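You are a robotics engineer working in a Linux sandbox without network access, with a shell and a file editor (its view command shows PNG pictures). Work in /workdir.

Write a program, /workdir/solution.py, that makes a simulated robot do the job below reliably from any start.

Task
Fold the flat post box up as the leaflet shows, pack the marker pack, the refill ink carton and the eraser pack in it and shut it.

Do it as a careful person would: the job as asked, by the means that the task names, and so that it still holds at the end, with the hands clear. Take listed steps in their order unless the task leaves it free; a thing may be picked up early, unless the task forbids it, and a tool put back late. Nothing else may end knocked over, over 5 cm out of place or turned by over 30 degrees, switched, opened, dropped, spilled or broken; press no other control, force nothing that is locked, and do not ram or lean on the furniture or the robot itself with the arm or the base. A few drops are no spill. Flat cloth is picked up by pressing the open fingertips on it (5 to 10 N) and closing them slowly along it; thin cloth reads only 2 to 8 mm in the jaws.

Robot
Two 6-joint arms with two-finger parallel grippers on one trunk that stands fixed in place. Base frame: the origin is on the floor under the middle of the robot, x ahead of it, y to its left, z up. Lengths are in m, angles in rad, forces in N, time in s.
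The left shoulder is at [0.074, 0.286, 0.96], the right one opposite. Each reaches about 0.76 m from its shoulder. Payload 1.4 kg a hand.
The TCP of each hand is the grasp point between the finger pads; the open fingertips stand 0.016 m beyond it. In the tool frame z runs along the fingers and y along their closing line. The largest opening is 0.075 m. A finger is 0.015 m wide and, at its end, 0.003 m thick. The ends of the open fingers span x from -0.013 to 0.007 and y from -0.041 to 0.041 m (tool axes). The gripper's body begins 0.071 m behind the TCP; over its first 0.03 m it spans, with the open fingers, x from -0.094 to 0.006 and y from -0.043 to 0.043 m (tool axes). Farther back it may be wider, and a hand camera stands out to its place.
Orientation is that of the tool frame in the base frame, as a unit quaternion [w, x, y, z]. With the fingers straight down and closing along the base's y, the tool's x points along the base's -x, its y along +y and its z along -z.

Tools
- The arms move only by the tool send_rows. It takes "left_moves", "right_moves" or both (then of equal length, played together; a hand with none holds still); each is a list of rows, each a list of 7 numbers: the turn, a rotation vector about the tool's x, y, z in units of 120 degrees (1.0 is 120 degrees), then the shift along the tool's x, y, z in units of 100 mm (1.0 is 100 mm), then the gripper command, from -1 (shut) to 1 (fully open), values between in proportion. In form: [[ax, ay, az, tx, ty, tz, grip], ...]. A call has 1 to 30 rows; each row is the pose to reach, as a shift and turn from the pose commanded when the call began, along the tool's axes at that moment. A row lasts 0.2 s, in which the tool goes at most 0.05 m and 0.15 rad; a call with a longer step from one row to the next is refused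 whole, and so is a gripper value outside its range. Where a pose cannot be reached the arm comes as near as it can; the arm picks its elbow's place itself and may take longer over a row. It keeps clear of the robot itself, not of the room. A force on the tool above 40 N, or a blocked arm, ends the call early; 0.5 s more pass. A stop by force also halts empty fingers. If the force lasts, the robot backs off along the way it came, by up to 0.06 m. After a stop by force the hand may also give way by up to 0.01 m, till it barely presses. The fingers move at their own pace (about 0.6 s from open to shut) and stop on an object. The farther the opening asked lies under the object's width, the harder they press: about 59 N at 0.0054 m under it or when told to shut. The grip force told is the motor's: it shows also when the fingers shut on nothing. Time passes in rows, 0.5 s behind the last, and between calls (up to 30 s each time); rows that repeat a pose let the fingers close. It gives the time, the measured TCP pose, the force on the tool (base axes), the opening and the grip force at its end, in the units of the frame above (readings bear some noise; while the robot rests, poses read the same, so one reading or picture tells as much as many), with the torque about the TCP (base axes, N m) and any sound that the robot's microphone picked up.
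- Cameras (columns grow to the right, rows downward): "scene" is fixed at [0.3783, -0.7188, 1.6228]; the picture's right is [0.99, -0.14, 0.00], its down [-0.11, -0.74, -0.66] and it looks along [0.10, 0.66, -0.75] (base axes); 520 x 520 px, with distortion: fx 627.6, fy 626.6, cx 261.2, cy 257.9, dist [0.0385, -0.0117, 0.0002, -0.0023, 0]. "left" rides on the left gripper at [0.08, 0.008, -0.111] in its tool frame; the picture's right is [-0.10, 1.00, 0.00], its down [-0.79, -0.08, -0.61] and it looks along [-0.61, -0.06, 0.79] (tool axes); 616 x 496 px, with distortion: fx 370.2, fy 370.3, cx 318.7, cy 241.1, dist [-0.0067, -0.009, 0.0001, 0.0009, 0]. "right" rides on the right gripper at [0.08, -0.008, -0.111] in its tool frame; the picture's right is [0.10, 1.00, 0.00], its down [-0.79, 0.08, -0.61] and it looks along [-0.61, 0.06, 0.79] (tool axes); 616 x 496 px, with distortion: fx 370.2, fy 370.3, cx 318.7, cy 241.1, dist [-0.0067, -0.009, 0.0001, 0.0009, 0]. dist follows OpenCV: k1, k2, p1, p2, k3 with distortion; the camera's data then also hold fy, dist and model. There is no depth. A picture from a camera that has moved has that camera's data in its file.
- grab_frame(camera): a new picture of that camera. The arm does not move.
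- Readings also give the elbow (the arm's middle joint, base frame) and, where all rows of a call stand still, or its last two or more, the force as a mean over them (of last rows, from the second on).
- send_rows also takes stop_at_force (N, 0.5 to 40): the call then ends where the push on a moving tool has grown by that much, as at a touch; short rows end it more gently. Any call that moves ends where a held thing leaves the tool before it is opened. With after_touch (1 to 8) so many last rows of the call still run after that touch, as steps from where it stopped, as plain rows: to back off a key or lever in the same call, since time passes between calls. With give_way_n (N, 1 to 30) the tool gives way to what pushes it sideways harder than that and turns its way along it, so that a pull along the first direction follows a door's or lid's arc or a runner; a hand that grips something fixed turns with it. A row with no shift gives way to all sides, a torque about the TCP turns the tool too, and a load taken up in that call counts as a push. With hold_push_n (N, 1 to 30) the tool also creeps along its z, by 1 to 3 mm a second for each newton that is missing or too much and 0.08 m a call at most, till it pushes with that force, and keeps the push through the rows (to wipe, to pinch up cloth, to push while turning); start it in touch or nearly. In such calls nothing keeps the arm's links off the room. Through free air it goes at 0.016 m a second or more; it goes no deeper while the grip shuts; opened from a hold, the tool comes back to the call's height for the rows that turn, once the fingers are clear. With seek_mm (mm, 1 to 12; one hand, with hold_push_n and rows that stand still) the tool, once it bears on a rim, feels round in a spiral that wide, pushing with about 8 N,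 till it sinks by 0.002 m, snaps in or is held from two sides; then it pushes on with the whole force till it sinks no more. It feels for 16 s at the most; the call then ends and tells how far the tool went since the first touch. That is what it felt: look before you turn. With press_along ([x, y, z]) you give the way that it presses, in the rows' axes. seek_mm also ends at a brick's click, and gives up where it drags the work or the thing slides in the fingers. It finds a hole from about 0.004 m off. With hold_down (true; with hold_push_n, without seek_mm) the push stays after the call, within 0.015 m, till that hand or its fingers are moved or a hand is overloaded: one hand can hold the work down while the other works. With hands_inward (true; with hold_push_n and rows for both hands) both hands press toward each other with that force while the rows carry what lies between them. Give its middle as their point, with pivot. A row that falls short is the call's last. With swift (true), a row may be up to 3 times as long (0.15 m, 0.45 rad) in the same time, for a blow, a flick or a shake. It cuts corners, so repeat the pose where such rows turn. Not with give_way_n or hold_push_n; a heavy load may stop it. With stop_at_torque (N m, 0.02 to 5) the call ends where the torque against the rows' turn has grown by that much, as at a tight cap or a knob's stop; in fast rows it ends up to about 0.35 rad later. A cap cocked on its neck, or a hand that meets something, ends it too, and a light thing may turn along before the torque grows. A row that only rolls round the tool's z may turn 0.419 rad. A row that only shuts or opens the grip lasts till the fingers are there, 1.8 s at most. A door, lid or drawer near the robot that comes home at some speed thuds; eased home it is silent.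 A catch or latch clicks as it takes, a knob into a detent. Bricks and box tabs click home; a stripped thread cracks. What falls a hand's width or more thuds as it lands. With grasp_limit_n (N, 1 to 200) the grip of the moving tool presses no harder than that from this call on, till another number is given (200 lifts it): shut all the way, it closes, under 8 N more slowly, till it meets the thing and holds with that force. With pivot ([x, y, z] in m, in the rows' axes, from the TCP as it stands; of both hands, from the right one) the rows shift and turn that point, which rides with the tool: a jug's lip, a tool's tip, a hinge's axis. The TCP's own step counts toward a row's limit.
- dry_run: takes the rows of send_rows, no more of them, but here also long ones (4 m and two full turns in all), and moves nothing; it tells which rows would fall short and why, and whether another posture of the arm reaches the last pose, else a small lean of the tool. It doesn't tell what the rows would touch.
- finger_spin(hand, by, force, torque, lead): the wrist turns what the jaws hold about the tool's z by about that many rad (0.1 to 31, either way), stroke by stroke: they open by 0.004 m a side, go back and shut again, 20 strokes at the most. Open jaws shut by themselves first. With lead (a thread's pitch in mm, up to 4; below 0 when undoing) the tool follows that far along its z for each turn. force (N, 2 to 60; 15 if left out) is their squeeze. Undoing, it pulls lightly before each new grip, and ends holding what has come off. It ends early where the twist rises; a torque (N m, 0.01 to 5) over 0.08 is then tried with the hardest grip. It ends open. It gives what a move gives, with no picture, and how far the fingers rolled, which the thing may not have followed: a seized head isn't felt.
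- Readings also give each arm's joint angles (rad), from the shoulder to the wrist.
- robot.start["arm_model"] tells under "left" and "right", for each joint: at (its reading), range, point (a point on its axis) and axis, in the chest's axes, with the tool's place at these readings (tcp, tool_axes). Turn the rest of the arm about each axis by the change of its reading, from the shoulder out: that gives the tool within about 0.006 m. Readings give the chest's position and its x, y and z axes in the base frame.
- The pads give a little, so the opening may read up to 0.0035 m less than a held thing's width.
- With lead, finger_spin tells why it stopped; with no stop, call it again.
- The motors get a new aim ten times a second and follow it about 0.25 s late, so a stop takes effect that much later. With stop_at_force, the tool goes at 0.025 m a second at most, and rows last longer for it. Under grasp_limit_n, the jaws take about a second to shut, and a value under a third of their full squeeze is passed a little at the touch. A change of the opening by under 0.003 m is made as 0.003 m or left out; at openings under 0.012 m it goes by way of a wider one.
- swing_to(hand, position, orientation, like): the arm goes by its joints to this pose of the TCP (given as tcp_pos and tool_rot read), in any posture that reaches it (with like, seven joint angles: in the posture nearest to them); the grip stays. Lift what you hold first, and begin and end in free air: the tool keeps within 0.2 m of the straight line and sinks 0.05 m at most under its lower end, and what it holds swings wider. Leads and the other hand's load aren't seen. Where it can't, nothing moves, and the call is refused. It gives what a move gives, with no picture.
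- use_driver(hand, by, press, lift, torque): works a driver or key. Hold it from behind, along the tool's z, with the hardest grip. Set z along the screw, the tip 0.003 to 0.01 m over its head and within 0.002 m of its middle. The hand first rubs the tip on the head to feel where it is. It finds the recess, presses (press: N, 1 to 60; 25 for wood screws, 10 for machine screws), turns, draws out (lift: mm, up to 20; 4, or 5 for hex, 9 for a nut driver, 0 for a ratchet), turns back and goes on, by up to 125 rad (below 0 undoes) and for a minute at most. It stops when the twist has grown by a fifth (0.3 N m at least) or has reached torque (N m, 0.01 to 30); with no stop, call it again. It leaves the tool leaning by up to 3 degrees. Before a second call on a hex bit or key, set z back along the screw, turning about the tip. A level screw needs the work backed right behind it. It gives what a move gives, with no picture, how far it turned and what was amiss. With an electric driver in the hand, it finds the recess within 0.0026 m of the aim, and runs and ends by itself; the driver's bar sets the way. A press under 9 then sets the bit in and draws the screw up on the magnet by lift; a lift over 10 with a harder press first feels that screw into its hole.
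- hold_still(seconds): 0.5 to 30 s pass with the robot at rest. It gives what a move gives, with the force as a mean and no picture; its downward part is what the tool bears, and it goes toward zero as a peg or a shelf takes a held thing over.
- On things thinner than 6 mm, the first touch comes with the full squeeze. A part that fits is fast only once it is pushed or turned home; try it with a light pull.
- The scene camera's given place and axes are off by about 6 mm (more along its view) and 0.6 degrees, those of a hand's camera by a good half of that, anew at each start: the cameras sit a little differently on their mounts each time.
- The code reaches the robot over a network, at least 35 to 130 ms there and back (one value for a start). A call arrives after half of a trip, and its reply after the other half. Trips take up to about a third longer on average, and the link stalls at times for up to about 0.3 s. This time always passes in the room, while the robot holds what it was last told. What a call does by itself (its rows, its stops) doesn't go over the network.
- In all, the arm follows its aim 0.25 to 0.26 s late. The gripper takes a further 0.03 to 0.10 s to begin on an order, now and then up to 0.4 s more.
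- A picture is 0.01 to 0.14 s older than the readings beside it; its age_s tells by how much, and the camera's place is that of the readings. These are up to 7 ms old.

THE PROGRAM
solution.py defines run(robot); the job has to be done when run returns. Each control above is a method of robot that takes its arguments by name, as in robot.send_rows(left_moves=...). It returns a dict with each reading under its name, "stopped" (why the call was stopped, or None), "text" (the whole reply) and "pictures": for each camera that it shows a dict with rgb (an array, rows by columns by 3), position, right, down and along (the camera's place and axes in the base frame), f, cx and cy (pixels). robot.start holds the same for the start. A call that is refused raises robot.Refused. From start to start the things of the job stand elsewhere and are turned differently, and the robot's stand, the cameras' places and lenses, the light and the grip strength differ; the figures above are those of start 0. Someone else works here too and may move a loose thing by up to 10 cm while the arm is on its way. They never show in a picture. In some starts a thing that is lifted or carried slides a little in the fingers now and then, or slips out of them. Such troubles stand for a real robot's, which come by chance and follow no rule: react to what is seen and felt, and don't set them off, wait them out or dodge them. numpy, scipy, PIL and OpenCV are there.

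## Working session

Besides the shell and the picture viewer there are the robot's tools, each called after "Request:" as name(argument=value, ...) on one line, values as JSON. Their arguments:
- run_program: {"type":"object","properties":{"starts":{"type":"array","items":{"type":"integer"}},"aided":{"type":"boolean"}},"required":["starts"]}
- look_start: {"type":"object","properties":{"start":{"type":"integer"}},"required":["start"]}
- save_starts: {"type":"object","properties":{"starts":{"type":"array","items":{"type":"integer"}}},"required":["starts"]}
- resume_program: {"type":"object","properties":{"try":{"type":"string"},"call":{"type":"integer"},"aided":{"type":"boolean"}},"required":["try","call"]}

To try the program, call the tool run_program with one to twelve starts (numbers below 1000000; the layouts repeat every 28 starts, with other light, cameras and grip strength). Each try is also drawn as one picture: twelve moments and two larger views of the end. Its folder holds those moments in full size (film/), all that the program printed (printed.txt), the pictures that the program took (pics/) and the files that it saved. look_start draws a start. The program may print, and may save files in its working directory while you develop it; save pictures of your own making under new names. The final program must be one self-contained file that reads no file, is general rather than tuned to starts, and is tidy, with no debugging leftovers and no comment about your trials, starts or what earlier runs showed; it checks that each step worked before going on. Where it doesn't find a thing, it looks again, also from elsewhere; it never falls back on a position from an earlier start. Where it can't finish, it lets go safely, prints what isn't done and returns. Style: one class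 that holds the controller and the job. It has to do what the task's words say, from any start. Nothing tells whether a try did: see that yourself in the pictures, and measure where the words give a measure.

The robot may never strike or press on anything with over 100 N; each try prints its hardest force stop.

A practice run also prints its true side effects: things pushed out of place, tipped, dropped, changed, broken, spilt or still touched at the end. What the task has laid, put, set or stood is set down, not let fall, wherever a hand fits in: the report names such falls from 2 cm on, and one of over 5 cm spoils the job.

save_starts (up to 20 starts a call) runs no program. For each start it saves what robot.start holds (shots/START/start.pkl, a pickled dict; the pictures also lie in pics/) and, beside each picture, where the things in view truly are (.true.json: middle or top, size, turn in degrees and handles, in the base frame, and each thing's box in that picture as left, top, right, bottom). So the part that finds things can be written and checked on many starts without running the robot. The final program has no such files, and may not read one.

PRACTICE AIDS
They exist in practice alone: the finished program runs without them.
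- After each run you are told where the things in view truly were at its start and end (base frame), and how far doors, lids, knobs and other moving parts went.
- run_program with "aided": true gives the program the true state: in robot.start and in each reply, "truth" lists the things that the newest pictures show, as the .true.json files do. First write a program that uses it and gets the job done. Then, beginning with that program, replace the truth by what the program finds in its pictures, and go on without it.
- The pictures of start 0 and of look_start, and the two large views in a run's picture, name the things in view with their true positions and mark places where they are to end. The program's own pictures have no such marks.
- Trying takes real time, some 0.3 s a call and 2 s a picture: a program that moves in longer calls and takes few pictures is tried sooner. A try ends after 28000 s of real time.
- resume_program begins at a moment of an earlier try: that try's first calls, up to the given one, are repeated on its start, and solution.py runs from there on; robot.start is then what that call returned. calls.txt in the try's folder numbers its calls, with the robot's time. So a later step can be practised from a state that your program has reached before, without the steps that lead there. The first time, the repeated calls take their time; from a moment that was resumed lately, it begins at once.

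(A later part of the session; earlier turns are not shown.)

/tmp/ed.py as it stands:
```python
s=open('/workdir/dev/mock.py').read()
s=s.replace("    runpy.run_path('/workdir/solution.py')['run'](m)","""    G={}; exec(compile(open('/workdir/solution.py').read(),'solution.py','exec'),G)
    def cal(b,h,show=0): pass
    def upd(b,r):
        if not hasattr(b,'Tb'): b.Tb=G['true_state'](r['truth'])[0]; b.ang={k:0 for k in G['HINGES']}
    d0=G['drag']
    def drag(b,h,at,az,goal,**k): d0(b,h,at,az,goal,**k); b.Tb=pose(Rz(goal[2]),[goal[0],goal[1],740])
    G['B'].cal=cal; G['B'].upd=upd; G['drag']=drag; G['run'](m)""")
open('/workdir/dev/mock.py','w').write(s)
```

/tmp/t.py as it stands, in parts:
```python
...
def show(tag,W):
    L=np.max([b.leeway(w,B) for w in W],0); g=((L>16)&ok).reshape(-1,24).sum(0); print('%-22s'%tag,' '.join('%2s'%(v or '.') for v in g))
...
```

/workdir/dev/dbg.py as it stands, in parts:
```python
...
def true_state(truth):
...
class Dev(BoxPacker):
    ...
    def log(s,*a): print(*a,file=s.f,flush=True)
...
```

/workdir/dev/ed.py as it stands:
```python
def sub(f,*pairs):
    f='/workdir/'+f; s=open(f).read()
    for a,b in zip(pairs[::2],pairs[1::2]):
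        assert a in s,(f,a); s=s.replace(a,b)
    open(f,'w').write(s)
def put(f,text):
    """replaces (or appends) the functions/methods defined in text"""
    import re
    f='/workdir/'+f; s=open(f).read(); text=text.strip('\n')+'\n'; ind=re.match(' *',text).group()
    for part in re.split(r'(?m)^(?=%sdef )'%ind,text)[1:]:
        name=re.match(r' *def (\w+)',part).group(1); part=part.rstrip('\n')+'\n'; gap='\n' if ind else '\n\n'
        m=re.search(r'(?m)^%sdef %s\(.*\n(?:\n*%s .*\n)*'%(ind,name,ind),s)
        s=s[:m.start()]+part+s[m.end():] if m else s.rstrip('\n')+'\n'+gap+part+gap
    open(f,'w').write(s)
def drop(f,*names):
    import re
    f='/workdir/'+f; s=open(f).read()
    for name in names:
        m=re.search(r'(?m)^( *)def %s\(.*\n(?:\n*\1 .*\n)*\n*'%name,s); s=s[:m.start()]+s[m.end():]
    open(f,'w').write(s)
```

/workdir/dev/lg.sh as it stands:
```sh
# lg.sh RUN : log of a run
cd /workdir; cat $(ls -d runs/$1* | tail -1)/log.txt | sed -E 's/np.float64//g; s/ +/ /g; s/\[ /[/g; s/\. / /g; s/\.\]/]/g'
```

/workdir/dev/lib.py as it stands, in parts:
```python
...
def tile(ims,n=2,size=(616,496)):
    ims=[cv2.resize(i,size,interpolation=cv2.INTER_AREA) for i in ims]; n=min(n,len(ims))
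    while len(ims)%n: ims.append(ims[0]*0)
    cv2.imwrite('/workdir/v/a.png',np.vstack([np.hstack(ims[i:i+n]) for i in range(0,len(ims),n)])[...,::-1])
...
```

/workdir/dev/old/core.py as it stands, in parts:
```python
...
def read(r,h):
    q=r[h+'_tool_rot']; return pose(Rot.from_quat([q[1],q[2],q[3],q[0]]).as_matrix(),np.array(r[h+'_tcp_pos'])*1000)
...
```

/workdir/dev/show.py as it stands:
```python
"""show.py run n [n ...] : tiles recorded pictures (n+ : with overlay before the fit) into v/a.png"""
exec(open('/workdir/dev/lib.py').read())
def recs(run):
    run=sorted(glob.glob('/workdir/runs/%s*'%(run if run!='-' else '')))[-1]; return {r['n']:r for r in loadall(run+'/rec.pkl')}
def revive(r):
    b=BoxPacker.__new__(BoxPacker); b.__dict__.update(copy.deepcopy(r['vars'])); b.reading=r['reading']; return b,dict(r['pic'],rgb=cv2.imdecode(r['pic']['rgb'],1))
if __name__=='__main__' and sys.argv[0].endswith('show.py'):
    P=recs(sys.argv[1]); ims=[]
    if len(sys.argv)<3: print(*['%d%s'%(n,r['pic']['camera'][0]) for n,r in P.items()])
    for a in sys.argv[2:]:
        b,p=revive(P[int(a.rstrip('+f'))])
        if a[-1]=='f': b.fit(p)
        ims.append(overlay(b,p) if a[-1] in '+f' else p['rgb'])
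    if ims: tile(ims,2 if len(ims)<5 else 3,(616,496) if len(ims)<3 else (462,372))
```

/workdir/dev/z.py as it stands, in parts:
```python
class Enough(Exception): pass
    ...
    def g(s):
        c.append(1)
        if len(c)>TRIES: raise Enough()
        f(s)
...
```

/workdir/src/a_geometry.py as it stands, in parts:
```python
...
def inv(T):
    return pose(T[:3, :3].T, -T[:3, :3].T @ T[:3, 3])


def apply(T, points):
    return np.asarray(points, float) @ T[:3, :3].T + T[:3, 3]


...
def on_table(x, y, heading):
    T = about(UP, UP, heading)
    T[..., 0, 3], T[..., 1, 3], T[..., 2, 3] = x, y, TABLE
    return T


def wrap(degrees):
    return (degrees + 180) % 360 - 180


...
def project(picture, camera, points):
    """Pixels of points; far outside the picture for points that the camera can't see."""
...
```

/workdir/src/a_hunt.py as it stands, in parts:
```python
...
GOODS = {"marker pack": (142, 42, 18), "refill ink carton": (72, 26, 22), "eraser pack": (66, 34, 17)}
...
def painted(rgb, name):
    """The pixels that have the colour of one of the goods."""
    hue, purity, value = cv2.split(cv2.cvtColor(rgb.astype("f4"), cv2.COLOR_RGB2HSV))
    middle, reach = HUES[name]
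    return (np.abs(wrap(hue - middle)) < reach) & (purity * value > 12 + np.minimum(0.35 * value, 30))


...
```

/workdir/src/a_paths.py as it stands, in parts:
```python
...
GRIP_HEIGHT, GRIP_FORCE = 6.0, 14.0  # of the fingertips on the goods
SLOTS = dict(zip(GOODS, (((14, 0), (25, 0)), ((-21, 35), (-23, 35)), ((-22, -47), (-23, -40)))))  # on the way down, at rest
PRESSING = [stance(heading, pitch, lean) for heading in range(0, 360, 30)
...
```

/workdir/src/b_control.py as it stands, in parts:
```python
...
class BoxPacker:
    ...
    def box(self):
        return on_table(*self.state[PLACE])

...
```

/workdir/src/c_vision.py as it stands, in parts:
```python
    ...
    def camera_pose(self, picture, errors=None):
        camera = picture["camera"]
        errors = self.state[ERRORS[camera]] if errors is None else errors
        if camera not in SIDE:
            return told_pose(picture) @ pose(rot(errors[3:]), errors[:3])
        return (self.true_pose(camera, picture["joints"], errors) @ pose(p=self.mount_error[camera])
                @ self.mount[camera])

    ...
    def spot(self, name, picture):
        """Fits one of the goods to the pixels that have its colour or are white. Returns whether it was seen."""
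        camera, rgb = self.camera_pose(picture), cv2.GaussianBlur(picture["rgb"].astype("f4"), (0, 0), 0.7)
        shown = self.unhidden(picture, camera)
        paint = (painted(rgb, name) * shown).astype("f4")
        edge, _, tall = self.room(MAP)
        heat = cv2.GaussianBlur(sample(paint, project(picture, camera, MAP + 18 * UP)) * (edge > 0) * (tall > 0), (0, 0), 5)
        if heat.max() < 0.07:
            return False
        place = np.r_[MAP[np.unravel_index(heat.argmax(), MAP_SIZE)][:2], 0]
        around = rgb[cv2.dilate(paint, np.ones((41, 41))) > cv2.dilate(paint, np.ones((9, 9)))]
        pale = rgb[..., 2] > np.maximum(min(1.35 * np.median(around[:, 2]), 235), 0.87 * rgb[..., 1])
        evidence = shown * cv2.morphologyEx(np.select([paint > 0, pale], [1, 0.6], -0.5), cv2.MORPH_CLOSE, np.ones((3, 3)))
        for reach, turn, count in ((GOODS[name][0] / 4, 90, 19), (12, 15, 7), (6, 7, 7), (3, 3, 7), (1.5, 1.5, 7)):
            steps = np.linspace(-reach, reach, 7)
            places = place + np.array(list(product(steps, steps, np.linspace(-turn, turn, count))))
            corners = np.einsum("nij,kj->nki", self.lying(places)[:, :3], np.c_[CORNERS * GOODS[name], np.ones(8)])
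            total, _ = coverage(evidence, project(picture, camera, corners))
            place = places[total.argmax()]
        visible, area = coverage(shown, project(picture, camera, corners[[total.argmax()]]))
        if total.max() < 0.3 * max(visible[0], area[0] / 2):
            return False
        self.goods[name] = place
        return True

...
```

View /workdir/v/a.png

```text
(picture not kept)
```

```bash
cd /workdir; for s in 080_start1 080_start4 080_start7 080_start8 077_start2; do echo $s; grep -E " (reach|lower) |^way (marker|refill|eraser)" runs/$s/log.txt | sed -E 's/ +/ /g; s/\[ /[/g; s/\. / /g; s/\.\]/]/g' | cut -c1-75 | awk '/^way/{printf "%s %s|",$2,$(NF-3);next} /reach/{printf " %s %s %s|",$3,$4,$5;next} {$1="";print}'; grep -B3 " lower " runs/$s/log.txt | grep look | cut -c1-36| tr '\n' ' '; echo; done
```

```text
080_start1
marker [0| [-1.3 -0.6 7.8]| lower r [23.1 2.2 10.7] F [-5 -7 3] w41/9N [406 27 162]
refill right| [0 -3 6.3]| lower r [-17.9 37.5 7.8] F [3 2 4] w25/14N [406 27 162]
eraser right| [-1.6 1.2 7.6]| lower r [-20.4 -42.5 11.2] F [-2 -7 4] w33/13N [405 27 162]

080_start4
marker [0| [2 -0.3 15.8]| lower r [12.1 6.8 14.6] F [-4 -2 4] w42/11N [413 -2 161]
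refill [0| [0.1 1.7 7.3]| lower r [-24.9 44 6.2] F [-3 -6 2] w25/10N [413 -2 161]
eraser right| [0.8 -1.1 8.3]| lower r [-26 -32.5 13.3] F [-3 -5 0] w33/13N [412 -2 161]
571 look r 0.77  [ 0. -9. -0.]  593 look r 0.76  [-1. -8. -0.]  615 look r 0.79  [-1. -8. -0.]  
080_start7
marker right| [-1.6 1.1 6.4]| lower r [25 -10.6 12.1] F [-2 0 3] w41/14N [403 156 120]
refill left| [2.1 0.1 15| lower l [-17.6 27.6 17.5] F [4 2 10] w26/15N [403 156 120]
eraser [0| [1.6 0.7 11.3]| lower l [-20.5 -52.8 10.1] F [3 3 5] w34/9N [403 156 120]
620 look r 0.70  [ 5.  8. -1.] top=8 644 look l 0.67  [ 6.  7. -0.] top=8 668 look l 0.69  [ 7.  8. -0.] top=8 
080_start8
marker right| [-0.3 -0.9 6| lower r [28.9 6 7.4] F [-4 -3 3] w41/14N [387 75 178]
refill right| [-1.4 -1.4 9.4]| lower r [-19.1 39.1 6.7] F [7 6 4] w25/14N [387 75 178]
eraser right| [-0.3 -1.1 14.9]| lower r [-24 -45.1 20.9] F [-6 -6 4] w34/10N [388 75 178]
651 look r 0.47  [-2. -4. -0.] lid=7 674 look r 0.48  [-1. -3. -1.]  697 look r 0.58  [-1. -2. -0.] lid=5 
077_start2
marker right| [0.2 -1.1 5.6]| lower r [6.4 5.1 7.8] F [-5 -4 3] w41/14N [506 101 167]
refill right| [0.1 0.7 6.4]| lower r [-35.9 41.5 6.3] F [7 5 4] w25/10N [506 101 167]
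eraser right| [1.1 -1.2 5.5]| lower r [-33.9 -47.7 10.2] F [0 -7 2] w33/15N [372 64 133]
418 look r 0.66  [12. -7. -2.] lid=1 442 look r 0.65  [13. -7. -1.]  474 look r 0.54  [12. -5. -0.] back= 
```

```bash
cd /workdir && cat > /tmp/e.py <<'E'
exec(open('/workdir/dev/ed.py').read())
sub('src/a_paths.py','((-21, 35), (-23, 35)), ((-22, -47), (-23, -40))','((-21, 39), (-23, 39)), ((-22, -44), (-23, -33))')
E
python /tmp/e.py; cat src/a_hunt.py | sed -n 12,60p; cat > /tmp/h.py <<'E'
import sys
sys.argv[0]='x'
exec(open('/workdir/dev/show.py').read())
ims=[]
for run,n in (('080_start1',579),('080_start4',624),('080_start7',677),('080_start8',707)):
    b,p=revive(recs(run)[n]); x,y=project(p,b.camera_pose(p),b.box[:3,3]+[0,0,25]).astype(int)
    ims.append(cv2.copyMakeBorder(p['rgb'],200,200,200,200,0)[y+200-160:y+200+160,x+200-160:x+200+160])
tile(ims,4,(320,320))
E
python /tmp/h.py
```

```text
def rectangle(length, width, *_):
    return np.array([(1, 1), (-1, 1), (-1, -1), (1, -1)]) * (length, width) / 2


def stamp(outlines, place, corner=MAP_CORNER, size=MAP_SIZE):
    """The cells that these outlines cover at that place."""
    cells = np.zeros(size, "u1")
    for outline in outlines:
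        points = apply(on_table(*place), np.pad(outline, ((0, 0), (0, 1))))[:, :2]
        cv2.fillPoly(cells, [np.rint((points - corner)[:, ::-1] / CELL * 16).astype("i4")], 1, shift=4)
    return cells


def best_place(evidence, outlines, headings):
    """Where a flat shape stands out most from what is round it."""
    found = []
    for heading in headings:
        shape = stamp(outlines, (0, 0, heading), -80 * CELL, (161, 161))
        ring = cv2.dilate(shape, np.ones((9, 9), "u1")) - shape
        score = cv2.filter2D(evidence.astype("f4"), -1, shape / shape.sum() - ring / ring.sum(), borderType=cv2.BORDER_CONSTANT)
        found.append((score.max(), *MAP[np.unravel_index(score.argmax(), MAP_SIZE)][:2], heading))
    return np.array(max(found)[1:])


def distance_from(cells):
    return distance_transform_edt(~cells) * CELL if cells.any() else np.full(MAP_SIZE, 500.0)


def painted(rgb, name):
    """The pixels that have the colour of one of the goods."""
    hue, purity, value = cv2.split(cv2.cvtColor(rgb.astype("f4"), cv2.COLOR_RGB2HSV))
    middle, reach = HUES[name]
    return (np.abs(wrap(hue - middle)) < reach) & (purity * value > 12 + np.minimum(0.35 * value, 30))


def coverage(evidence, corners):
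    """The sum of the evidence within the silhouettes of cuboids, and their areas (Green's theorem)."""
    starts = corners[:, FACES]
    sides = np.roll(starts, -1, 2) - starts
    pixels = starts[..., None, :] + sides[..., None, :] * (np.arange(0.5, 20) / 20)[:, None]
    inside = np.minimum(pixels - (0.5, 0), (evidence.shape[1] - 1, np.inf)).reshape(len(corners), -1, 2)
    sums = sample(np.cumsum(evidence, 1, "f4"), inside).reshape(pixels.shape[:-1])
    total, area = ((values.mean(-1) * sides[..., 1]).sum(-1) for values in (sums, pixels[..., 0]))
    return (total * (area > 0)).sum(1), np.maximum(area, 0).sum(1)
```

View /workdir/v/a.png

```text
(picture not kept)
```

```bash
cd /workdir; cat > dev/spots.py <<'E'
"""spots.py run ... : errors of spot() on the recorded pictures, relative to the box"""
import sys,re
sys.argv[0]='x'
exec(open('/workdir/dev/show.py').read())
for run in sys.argv[1:]:
    P=recs(run); o=[]
    for n,k in re.findall(r'(?m)^(\d+) spot (\w+)',open(glob.glob('runs/%s*/log.txt'%run)[0]).read()):
        r=P[int(n)]; b,p=revive(r); k=[g for g in GOODS if g.startswith(k)][0]; t=[t for t in r['truth'] if t['name']==k]
        if not t: continue
        t=t[0]; ok=b.spot(k,p); tp=true_state(r['truth'])[0]; c=np.array(t['centre'])*1000
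        if not ok: o.append(k[0]+'-'); continue
        if tp is not None and np.hypot(*(c-tp)[:2])<100: e=apply(inv(b.box),[*b.goods[k][:2],0])-apply(inv(on_table(*tp)),c); o.append('%s(%.0f %.0f %.0f)'%(k[0].upper(),e[0],e[1],wrap(2*(b.goods[k][2]-t['yaw']))/2))
        else: e=b.goods[k][:2]-c[:2]; o.append('%s(%.0f %.0f %.0f)'%(k[0],e[0],e[1],wrap(2*(b.goods[k][2]-t['yaw']))/2))
    print(run,*o)
E
cat > /tmp/e.py <<'E'
exec(open('/workdir/dev/ed.py').read())
sub('src/c_vision.py','[1, 0.6], -0.5)','[1, 0.25], -0.5)','total.max() < 0.3 * max','total.max() < 0.22 * max')
E
python /tmp/e.py; python dev/spots.py 080_start1 080_start4 080_start7 080_start8 077_start2
```

```text
080_start1 m(-0 -3 0) m(0 -2 0) M(-1 -3 -1) r(-2 -2 2) r(-1 -1 1) M(-0 -1 0) R(-2 1 -0) e(-4 -4 2) e(-2 -1 0) M(-1 -1 0) E(19 13 -89) R(-1 -0 0)
080_start4 m(-2 -16 0) m(-0 -12 1) M(-3 1 1) r(-3 -14 0) r(2 -16 -0) M(-2 -1 0) R(-1 1 0) e(0 -13 0) e(0 -12 0) M(-1 -1 0) E(-1 3 -2) R(-0 0 1)
080_start7 m(6 1 -0) m(6 3 1) M(-4 1 -1) r(4 4 0) r(6 2 -1) R(-2 1 0) M(-4 -0 -1) e(4 2 0) e(5 3 0) R(-4 1 -3) E(-5 -3 -2) M(-3 1 -1)
080_start8 m(-1 -6 -0) m(-2 -5 -1) M(-0 -1 -0) r(-2 -6 0) r(-0 -5 -0) M(-2 0 -1) R(-2 2 2) e(-4 -7 0) e(-2 -6 -1) M(-2 -1 0) R(-1 1 1) E(-4 -0 1)
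077_start2 m(11 -8 -1) m(10 -7 -1) M(-8 -1 0) r(10 -8 -0) r(11 -7 0) r- M(-6 3 -3) e(10 -9 0) e(12 -8 -1) M(4 9 -1) E(21 24 88) R(4 9 -2)
```

```bash
cd /workdir; cat > /tmp/e.py <<'E'
exec(open('/workdir/dev/ed.py').read())
sub('src/c_vision.py','''        evidence = shown * cv2.morph''','''        pale &= ~np.any([painted(rgb, other) for other in GOODS], 0)
        evidence = shown * cv2.morph''','[1, 0.25], -0.5)','[1, 0.4], -0.5)','total.max() < 0.22 * max','total.max() < 0.24 * max')
E
python /tmp/e.py; python dev/spots.py 080_start1 080_start4 080_start7 080_start8 077_start2
```

```text
080_start1 m(-0 -3 0) m(0 -2 0) M(-1 -3 -1) r(-2 -2 2) r(-1 -1 1) M(0 -1 -0) R(-2 1 -0) e(-4 -4 2) e(-2 -1 0) M(-1 -1 0) E(-5 -2 -1) R(-1 -0 0)
080_start4 m(-2 -16 0) m(-0 -12 0) M(-3 -2 0) r(-3 -14 0) r(2 -16 0) M(-2 -1 -0) R(-1 1 -0) e(0 -13 0) e(0 -12 -0) M(-1 -1 0) E(-2 1 -2) R(-0 0 1)
080_start7 m(6 1 -0) m(6 3 1) M(-4 1 -1) r(4 4 1) r(6 3 0) R(-5 1 -5) M(-3 -0 -2) e(4 2 0) e(5 3 0) R(-4 1 -3) E(-5 -3 -4) M(-3 1 0)
080_start8 m(-1 -6 -0) m(-2 -5 -1) M(-1 -0 -2) r(-2 -6 1) r(-0 -4 -0) M(-2 0 -1) R(-3 2 -1) e(-4 -7 0) e(-2 -6 -1) M(-2 -1 0) R(-1 1 1) E(-4 -0 -1)
077_start2 m(11 -8 -1) m(10 -7 -1) M(-8 -1 0) r(10 -8 -0) r(11 -7 0) r- M(-6 3 -3) e(10 -9 0) e(12 -7 -1) M(4 9 -0) E(1 8 -2) R(4 9 -2)
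```

```bash
cd /workdir && ls && wc -l src/*.py && ls dev && ls runs | tail -20
```

```text
bak
dev
pics
runs
shots
solution.py
src
start0
v
   342 src/a_geometry.py
    59 src/a_hunt.py
   299 src/a_paths.py
   270 src/b_control.py
   326 src/c_vision.py
   234 src/c_zplan.py
   225 src/d_fold.py
    97 src/e_pack.py
  1852 total
crop.py
dbg.py
ed.py
feas.py
gaps.py
lg.py
lg.sh
lib.py
mk.sh
mock.py
mockall.sh
old
ortho.npy
ortho.py
show.py
spots.py
t2.py
t3.py
t4.py
t5.py
t_goods.py
t_map.py
tail.py
tq.py
x.py
y.py
y2.py
y_front.py
y_roll.py
z.py
077_start1
077_start2
077_start4
077_start7
078_start4
079_start4
080_start1
080_start4
080_start7
080_start8
081_start1
082_start1
083_start7
084_start7
085_start7
086_start7
087_start7
088_start4
089_start8
090_start8
```

```bash
cd /workdir && cat src/a_geometry.py src/a_hunt.py
```

```text
"""Folds a flat post box, packs three goods in it and shuts it.

Lengths are in mm, hinge angles in degrees, joint angles in rad and forces in N. The box frame
has its origin on the table under the middle of the base: u runs toward the lid, v to the left.
"""
import re
from collections import namedtuple
from functools import partial
from itertools import product
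from operator import itemgetter

import cv2
import numpy as np
from scipy.ndimage import binary_fill_holes, binary_opening, distance_transform_edt
from scipy.optimize import least_squares
from scipy.spatial.transform import Rotation

U, V, UP = np.eye(3)
TABLE = 740.0


# ---------------------------------------------------------------- rigid motions

def unit(v):
    return v / np.linalg.norm(v, axis=-1, keepdims=True)


def dot(a, b):
    return (a * b).sum(-1)


def rot(axis, degrees=1.0):
    return cv2.Rodrigues(np.asarray(axis, float) * np.radians(degrees))[0]


def turn_of(R):
    """Rotation vector in degrees."""
    return np.degrees(Rotation.from_matrix(R[:3, :3]).as_rotvec())


def pose(R=np.eye(3), p=(0, 0, 0)):
    T = np.eye(4)
    T[:3, :3], T[:3, 3] = R, p
    return T


def inv(T):
    return pose(T[:3, :3].T, -T[:3, :3].T @ T[:3, 3])


def apply(T, points):
    return np.asarray(points, float) @ T[:3, :3].T + T[:3, 3]


def about(point, axis, degrees):
    """Turns round a line; degrees may be an array."""
    angle, X = np.radians(degrees)[..., None, None], np.zeros((4, 4))
    X[:3, :3] = [[0, -axis[2], axis[1]], [axis[2], 0, -axis[0]], [-axis[1], axis[0], 0]]
    X[:3, 3] = -X[:3, :3] @ point
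    return np.eye(4) + np.sin(angle) * X + (1 - np.cos(angle)) * (X @ X)


def blend(A, B, share):
    return pose(A[:3, :3] @ rot(turn_of(inv(A) @ B), share), A[:3, 3] + (B - A)[:3, 3] * share)


def on_table(x, y, heading):
    T = about(UP, UP, heading)
    T[..., 0, 3], T[..., 1, 3], T[..., 2, 3] = x, y, TABLE
    return T


def wrap(degrees):
    return (degrees + 180) % 360 - 180


# ---------------------------------------------------------------- the arms

SIDE = {"left": 1, "right": -1}
OTHER = {"left": "right", "right": "left"}
LOWEST = np.array([-2.58, -1.536, 0.035, -1.536, 0.035, -2.059])
HIGHEST = np.array([3.02, 2.059, 3.054, 1.536, 3.107, 2.059])
PARKED = np.array([-0.85, 0.15, 1.65, 1.2, 1.57, 0.0])
STIFFNESS = np.array([75, 75, 75, 36, 15, 11]) * 1000.0  # N mm / rad
DEAD_BAND = np.array([4.4, 16, 8.5, 10, 10.5, 7.5]) / 1000  # friction, as joint lag
DROOP = np.array([0, 2.5, 1, 0, 0, 0]) / 1000
OPEN = 75.0
TIP = 16.0  # the fingertips lie this far beyond the TCP
TOE, HEEL = 7.0, -6.0  # ends of the flat fingertip along the tool's x
FINGER = np.array([(-31, 0, -19), (HEEL, 0, TIP), (TOE, 0, TIP), (TOE, 2.7, TIP), (TOE, 7.5, -11),
                   (TOE, 21.7, -45)])  # outline as the hand's own camera sees it
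FINGER_BALLS = np.array([(0, 0, 2, 14), (-15, 0, -24, 24), (-55, 0, -48, 26), (-8, 0, -52, 24),
                         (-84, 0, -52, 18)], float)
BODY_BALLS = np.array([(-20, 0, -82, 40), (-68, 0, -82, 40), (-44, 0, -122, 33), (-44, 0, -166, 40),
                       (85, 0, -120, 22), (35, 0, -115, 14)], float)
LINK_RADII = np.array([43, 45, 42, 42, 48, 55, 45], float)
PLATFORM = np.array([(-20, 0, 878), (150, 400, 25)], float)  # middle and half size


def solve(hand, T, offsets=0.0):
    """Joint angles for tool poses, their distance from the limits, and points along the links."""
    s, x, z = SIDE[hand], T[..., :3, 0], T[..., :3, 2]
    base, upper, fore = np.array([60, 300 * s, 960.0]), 264.0, 252.24
    wrist = T[..., :3, 3] - 166.3 * z - 44 * x
    out = unit((wrist - base) * [1, 1, 0])

    def ray(angle):
        return out * np.sin(angle)[..., None] + UP * np.cos(angle)[..., None]

    pitch = np.arctan2(-z[..., 2], dot(z, out))
    far = dot(wrist - base, out) - 20 - 74 * np.cos(pitch)
    high = wrist[..., 2] - base[2] + 74 * np.sin(pitch)
    span = np.hypot(far, high)
    lift = np.arctan2(far, high) - np.arccos(
        np.clip((upper ** 2 + span ** 2 - fore ** 2) / (2 * upper * span), -1, 1))
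    bend = np.arccos(np.clip((span ** 2 - upper ** 2 - fore ** 2) / (2 * upper * fore), -1, 1))
    slope = lift + bend + 0.24017 - np.pi / 2
    q = np.stack([-s * np.arctan2(out[..., 1], out[..., 0]), lift, bend + 0.24017, pitch - slope,
                  np.pi / 2 + s * np.arcsin(np.clip(dot(z, np.cross(UP, out)), -1, 1)),
                  -s * np.arctan2(dot(np.cross(x, ray(pitch)), z), -dot(x, ray(pitch)))], -1)
    margin = np.minimum(np.minimum(q - offsets - LOWEST, HIGHEST - q + offsets).min(-1),
                        (upper + fore - 6 - span) / 180)
    elbow, joint = base + 20 * out + upper * ray(lift), wrist - 74 * ray(pitch + np.pi / 2)
    forearm = [joint + (elbow + 60 * ray(slope) - joint) * f for f in (0, 0.25, 0.5, 0.75)]
    links = [wrist + 60 * ray(pitch), *forearm, elbow, elbow - upper / 2 * ray(lift)]
    return q, margin, np.stack(links, -2)


def forward(hand, q):
    """Tool poses and Jacobians at these joint angles."""
    s, T, lines = SIDE[hand], np.eye(4), []
    places = [(60, 960), (80, 960), (80, 1224), (325, 1284), (399, 1284), (434.3, 1284)]
    angles = np.moveaxis(np.degrees(q) - [0, 0, 90, 0, 90, 0], -1, 0)
    for (x, z), axis, angle in zip(places, (-s * UP, V, V, V, s * UP, -s * U), angles):
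        T = T @ about((x, 300 * s, z), axis, angle)
        lines.append([T @ (x, 300 * s, z, 1), T @ (*axis, 0)])
    points, axes = np.moveaxis(lines, 0, -2)[..., :3]
    T = T @ pose(rot(V, 90), (565.3, 300 * s, 1240))
    return T, np.swapaxes(np.concatenate([np.cross(axes, T[..., None, :3, 3] - points), axes], -1), -1, -2)


def led(hand, T, force, offsets):
    """The poses that have to be commanded for the fingertips to exert these forces."""
    q = solve(hand, T)[0] - offsets
    return forward(hand, q + (force[..., None] * forward(hand, q)[1][..., :3, :]).sum(-2) / STIFFNESS)[0]


def arm_balls(hand, T, opening, offsets=0.0):
    """Joint margin and balls (x, y, z, radius) that cover the fingers, the hand and the arm."""
    _, margin, links = solve(hand, T, offsets)
    local = np.vstack([FINGER_BALLS, FINGER_BALLS, BODY_BALLS])
    jaw = np.repeat([0.5, -0.5, 0], [len(FINGER_BALLS), len(FINGER_BALLS), len(BODY_BALLS)])
    middles = local[:, :3] @ np.swapaxes(T[..., :3, :3], -1, -2) + T[..., None, :3, 3]
    middles = middles + np.multiply.outer(opening, jaw)[..., None] * T[..., None, :3, 1]
    middles = np.concatenate([middles, links], -2)
    radii = np.broadcast_to(np.r_[local[:, 3], LINK_RADII], middles.shape[:-1])
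    return margin, np.concatenate([middles, radii[..., None]], -1)


def gap(a, b):
    """Smallest distance between two sets of balls."""
    p, q = a[..., :3], b[..., :3]
    squares = dot(p, p)[..., :, None] + dot(q, q)[..., None, :] - 2 * p @ np.swapaxes(q, -1, -2)
    return (np.sqrt(np.abs(squares)) - a[..., :, None, 3] - b[..., None, :, 3]).min((-1, -2), initial=1000)


def off_body(balls):
    """How far the balls are outside the margin that the robot keeps round its platform."""
    distances = np.linalg.norm(np.maximum(np.abs(balls[..., :3] - PLATFORM[0]) - PLATFORM[1], 0), axis=-1)
    return (distances - balls[..., 3]).min(-1) - 34


def stance(heading=0.0, pitch=0.0, lean=0.0):
    """Tool axes: fingers down and closing across the heading, then pointing ahead by pitch and
    to the left by lean."""
    return rot(UP, heading) @ rot(U, lean) @ rot(V, 180 - pitch)


def aim(R, point, opening, force=(0, 0, 0), at=None, lead=0.0):
    """A waypoint: the middle between the fingertips (or a spot that much nearer to their toes) is
    at the point and exerts the force, there or at another point."""
    T = pose(R, point - R @ [lead, 0, TIP])
    return T, np.r_[opening, force, np.cross((point if at is None else at) - T[:3, 3], force)]


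def lowest(R):
    """Where the fingertip is lowest, between heel and toe."""
    return np.clip(-60 * R[2, 0], HEEL / 2, TOE)


def shifted(waypoint, shift=(0, 0, 0), opening=None):
    """The same waypoint moved along, without its force."""
    T, effort = waypoint
    return pose(p=shift) @ T, np.r_[effort[0] if opening is None else opening, np.zeros(6)]


# ---------------------------------------------------------------- the box

CARD = 2.8


def cut_blank():
    """Name -> parent, point on the hinge, hinge axis and flat outline of each panel."""
    def mirror(points):
        return [(u, -v) for u, v in points[::-1]]

    def strip(parent, u, axis, *half):
        return parent, np.array([u, 0, CARD / 2]), axis, [*half, *mirror(half)]

    panels = {"base": strip(None, 0, V, (61.6, 91.5), (-61.6, 91.5)),
              "front": strip("base", -61.6, V, (-61.6, 92.8), (-109.6, 92.8)),
              "top": strip("front", -109.6, V, (-109.6, 89.2), (-116.5, 89.2)),
              "inner": strip("top", -116.5, V, (-116.5, 89.2), (-163.7, 86.3)),
              "back": strip("base", 61.6, -V, (109.6, 92), (61.6, 92)),
              "lid": strip("back", 109.6, -V, (222.8, 87.5), (109.6, 87.5)),
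              "flap": strip("lid", 222.8, -V, (262.8, 71), (222.8, 82.5))}
    side = [(58.2, 91.5), (58.2, 139.8), (-58.3, 139.8), (-58.3, 91.5)]
    front_ear = [(-58.3, 94.6), (-58.3, 138.3), (-99.5, 138.3), (-119.3, 127.5), (-119.3, 94.6)]
    back_ear = [(113.5, 94.6), (113.5, 127.5), (94.5, 138.3), (58.2, 138.3), (58.2, 94.6)]
    wing = [(215.7, 87.5), (201, 127.6), (158, 127.6), (135, 114), (122, 103), (117.3, 95.5),
            (115.3, 87.5)]
    for which, s in SIDE.items():
        for name, parent, u, v, axis, outline in (
                ("side", "base", 0, 91.5, s * U, side),
                ("front ear", which + " side", -58.3, 91.5, V, front_ear),
                ("back ear", which + " side", 58.2, 91.5, -V, back_ear),
                ("wing", "lid", 175, 86.8, s * U, wing)):
            panels[f"{which} {name}"] = (parent, np.array([u, v * s, CARD / 2]), axis,
                                         outline if s > 0 else mirror(outline))
    return panels


PANELS = cut_blank()
NAMES = list(PANELS)
HINGES = NAMES[1:]


def carries(hinge, panel):
    return panel is not None and (panel == hinge or carries(hinge, PANELS[panel][0]))


CARRIED = np.array([[carries(hinge, panel) for hinge in HINGES] for panel in NAMES])


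def sample_edges():
    """Rows of panel number, u, v, outward direction and 'is a cut' along all edges of the blank."""
    def ring(points):
        return list(zip(points, points[1:] + points[:1]))

    edges = []
    for name, (_, _, _, outline) in PANELS.items():
        creases = [PANELS[h][1:3] for h in HINGES if name in (h, PANELS[h][0])]
        for a, b in ring(outline):
            cut = not any(max(abs(np.cross([*end, 0] - point, axis)[2]) for end in (a, b)) < 1
                          for point, axis in creases)
            if name == "inner" and cut and a[0] == b[0]:
                edges += [(name, (a[0] - tab, v), (a[0] - tab, w), True) for v, w, tab in (
                    (86, 68, 0), (65, 35, 2.7), (32, -32, 0), (-35, -65, 2.7), (-68, -86, 0))]
            else:
                edges.append((name, a, b, cut))
    for v, w in ((32, 68.7), (-68.7, -32)):
        slot = [(-58.3, v), (-58.3, w), (-53.3, w), (-53.3, v)]
        edges += [("base", a, b, True) for a, b in ring(slot)]
    rows = []
    for name, a, b, cut in edges:
        way = np.subtract(b, a)
        count = max(1, int(np.linalg.norm(way) / 4))
        rows += [(NAMES.index(name), *(a + way * f), unit(way)[1], -unit(way)[0], cut)
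                 for f in (np.arange(count) + 0.5) / count]
    return np.array(rows)


EDGES = sample_edges()


def panel_poses(angles):
    """Poses of all panels in the box frame."""
    poses = {"base": np.eye(4)}
    for name, angle in zip(HINGES, angles):
        parent, point, axis, _ = PANELS[name]
        poses[name] = poses[parent] @ about(point, axis, angle)
    return np.array(list(poses.values()))


def visible_cuts(poses, eye):
    """Points on the cut edges that the eye sees, the edges' directions, the outward directions
    and the panel numbers. Once the lid's outside shows, the creases on top of the box count too."""
    eyes, tops = np.array([apply(inv(T), eye) for T in poses]), [NAMES.index("lid"), NAMES.index("top")]
    rows = EDGES[(EDGES[:, 5] > 0) | np.isin(EDGES[:, 0], tops) & (eyes[tops[0], 2] < 0)]
    panel = rows[:, 0].astype(int)
    face = np.where(eyes[panel, 2] > CARD / 2, CARD, 0)
    points = np.einsum("nij,nj->ni", poses[panel, :3], np.c_[rows[:, 1:3], face, np.ones(len(rows))])
    outward = np.einsum("nij,nj->ni", poses[panel, :3, :2], rows[:, 3:5])
    seen = np.ones(len(rows), bool)
    for i, name in enumerate(NAMES):
        local, corners = apply(inv(poses[i]), points), np.array(PANELS[name][3], float)
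        normals = unit(np.roll(corners, -1, 0) - corners)[:, ::-1] * [1, -1]
        for z in (0, CARD):
            share = (z - local[:, 2]) / (eyes[i, 2] - local[:, 2] + 1e-9)
            hit = local[:, :2] + share[:, None] * (eyes[i, :2] - local[:, :2])
            inside = (hit @ normals.T - dot(corners, normals)).max(1) < 0.5
            seen &= ~(inside & (share > 0.004) & (share < 1) & (panel != i))
    along = np.cross(poses[panel, :3, 2], outward)
    return points[seen], along[seen], outward[seen], panel[seen]


# ---------------------------------------------------------------- pictures

def told_pose(picture):
    a, _, b = np.linalg.svd(np.column_stack([picture[k] for k in ("right", "down", "along")]))
    return pose(a @ b, np.array(picture["position"]) * 1000)


def project(picture, camera, points):
    """Pixels of points; far outside the picture for points that the camera can't see."""
    local = apply(inv(camera), points)
    depth = np.maximum(local[..., 2], 1)
    x, y = local[..., 0] / depth + 100 * (depth < 20), local[..., 1] / depth
    k1, k2, p1, p2, _ = picture["dist"]
    r2 = np.minimum(x * x + y * y, 2)
    gain = 1 + k1 * r2 + k2 * r2 * r2 + 2 * np.clip(p1 * y + p2 * x, -0.1, 0.1)
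    return np.stack([(x * gain + p2 * r2) * picture["f"] + picture["cx"],
                     (y * gain + p1 * r2) * picture["fy"] + picture["cy"]], -1)


def sample(image, pixels):
    """Values of an image at a grid of pixels; zero outside."""
    return cv2.remap(image, np.clip(pixels, -9, 9999).astype("f4"), None, cv2.INTER_LINEAR)


def edge_normals(picture, camera, points, along):
    pixels = project(picture, camera, points)
    return pixels, unit(project(picture, camera, points + along) - pixels + 1e-9)[:, ::-1] * [1, -1]


def edge_strength(inside, outside):
    """How much two sets of features (see BoxPacker.features) look like the rim of a card face."""
    step = np.linalg.norm(inside[..., :3] - outside[..., :3], axis=-1)
    weight = np.minimum(inside[..., 4], outside[..., 4])
    return step * weight * (1 - 0.5 * outside[..., 3] * (outside[..., 0] > inside[..., 0]))




# ---------------------------------------------------------------- the table seen from above

MAP_CORNER, MAP_SIZE, CELL = np.array([0, -680]), (240, 370), 4.0
MAP = np.dstack([*(np.indices(MAP_SIZE).T * CELL + MAP_CORNER).T, np.full(MAP_SIZE, TABLE)])
TRAY = (260, 200, 9)
GOODS = {"marker pack": (142, 42, 18), "refill ink carton": (72, 26, 22), "eraser pack": (66, 34, 17)}
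CORNERS = np.array(list(product((-0.5, 0.5), (-0.5, 0.5), (0, 1))))
FACES = [(0, 1, 3, 2), (4, 6, 7, 5), (0, 4, 5, 1), (2, 3, 7, 6), (0, 2, 6, 4), (1, 5, 7, 3)]
HUES = dict(zip(GOODS, ((228, 16), (356, 14), (138, 28))))


def rectangle(length, width, *_):
    return np.array([(1, 1), (-1, 1), (-1, -1), (1, -1)]) * (length, width) / 2


def stamp(outlines, place, corner=MAP_CORNER, size=MAP_SIZE):
    """The cells that these outlines cover at that place."""
    cells = np.zeros(size, "u1")
    for outline in outlines:
        points = apply(on_table(*place), np.pad(outline, ((0, 0), (0, 1))))[:, :2]
        cv2.fillPoly(cells, [np.rint((points - corner)[:, ::-1] / CELL * 16).astype("i4")], 1, shift=4)
    return cells


def best_place(evidence, outlines, headings):
    """Where a flat shape stands out most from what is round it."""
    found = []
    for heading in headings:
        shape = stamp(outlines, (0, 0, heading), -80 * CELL, (161, 161))
        ring = cv2.dilate(shape, np.ones((9, 9), "u1")) - shape
        score = cv2.filter2D(evidence.astype("f4"), -1, shape / shape.sum() - ring / ring.sum(), borderType=cv2.BORDER_CONSTANT)
        found.append((score.max(), *MAP[np.unravel_index(score.argmax(), MAP_SIZE)][:2], heading))
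    return np.array(max(found)[1:])


def distance_from(cells):
    return distance_transform_edt(~cells) * CELL if cells.any() else np.full(MAP_SIZE, 500.0)


def painted(rgb, name):
    """The pixels that have the colour of one of the goods."""
    hue, purity, value = cv2.split(cv2.cvtColor(rgb.astype("f4"), cv2.COLOR_RGB2HSV))
    middle, reach = HUES[name]
    return (np.abs(wrap(hue - middle)) < reach) & (purity * value > 12 + np.minimum(0.35 * value, 30))


def coverage(evidence, corners):
    """The sum of the evidence within the silhouettes of cuboids, and their areas (Green's theorem)."""
    starts = corners[:, FACES]
    sides = np.roll(starts, -1, 2) - starts
    pixels = starts[..., None, :] + sides[..., None, :] * (np.arange(0.5, 20) / 20)[:, None]
    inside = np.minimum(pixels - (0.5, 0), (evidence.shape[1] - 1, np.inf)).reshape(len(corners), -1, 2)
    sums = sample(np.cumsum(evidence, 1, "f4"), inside).reshape(pixels.shape[:-1])
    total, area = ((values.mean(-1) * sides[..., 1]).sum(-1) for values in (sums, pixels[..., 0]))
    return (total * (area > 0)).sum(1), np.maximum(area, 0).sum(1)
```

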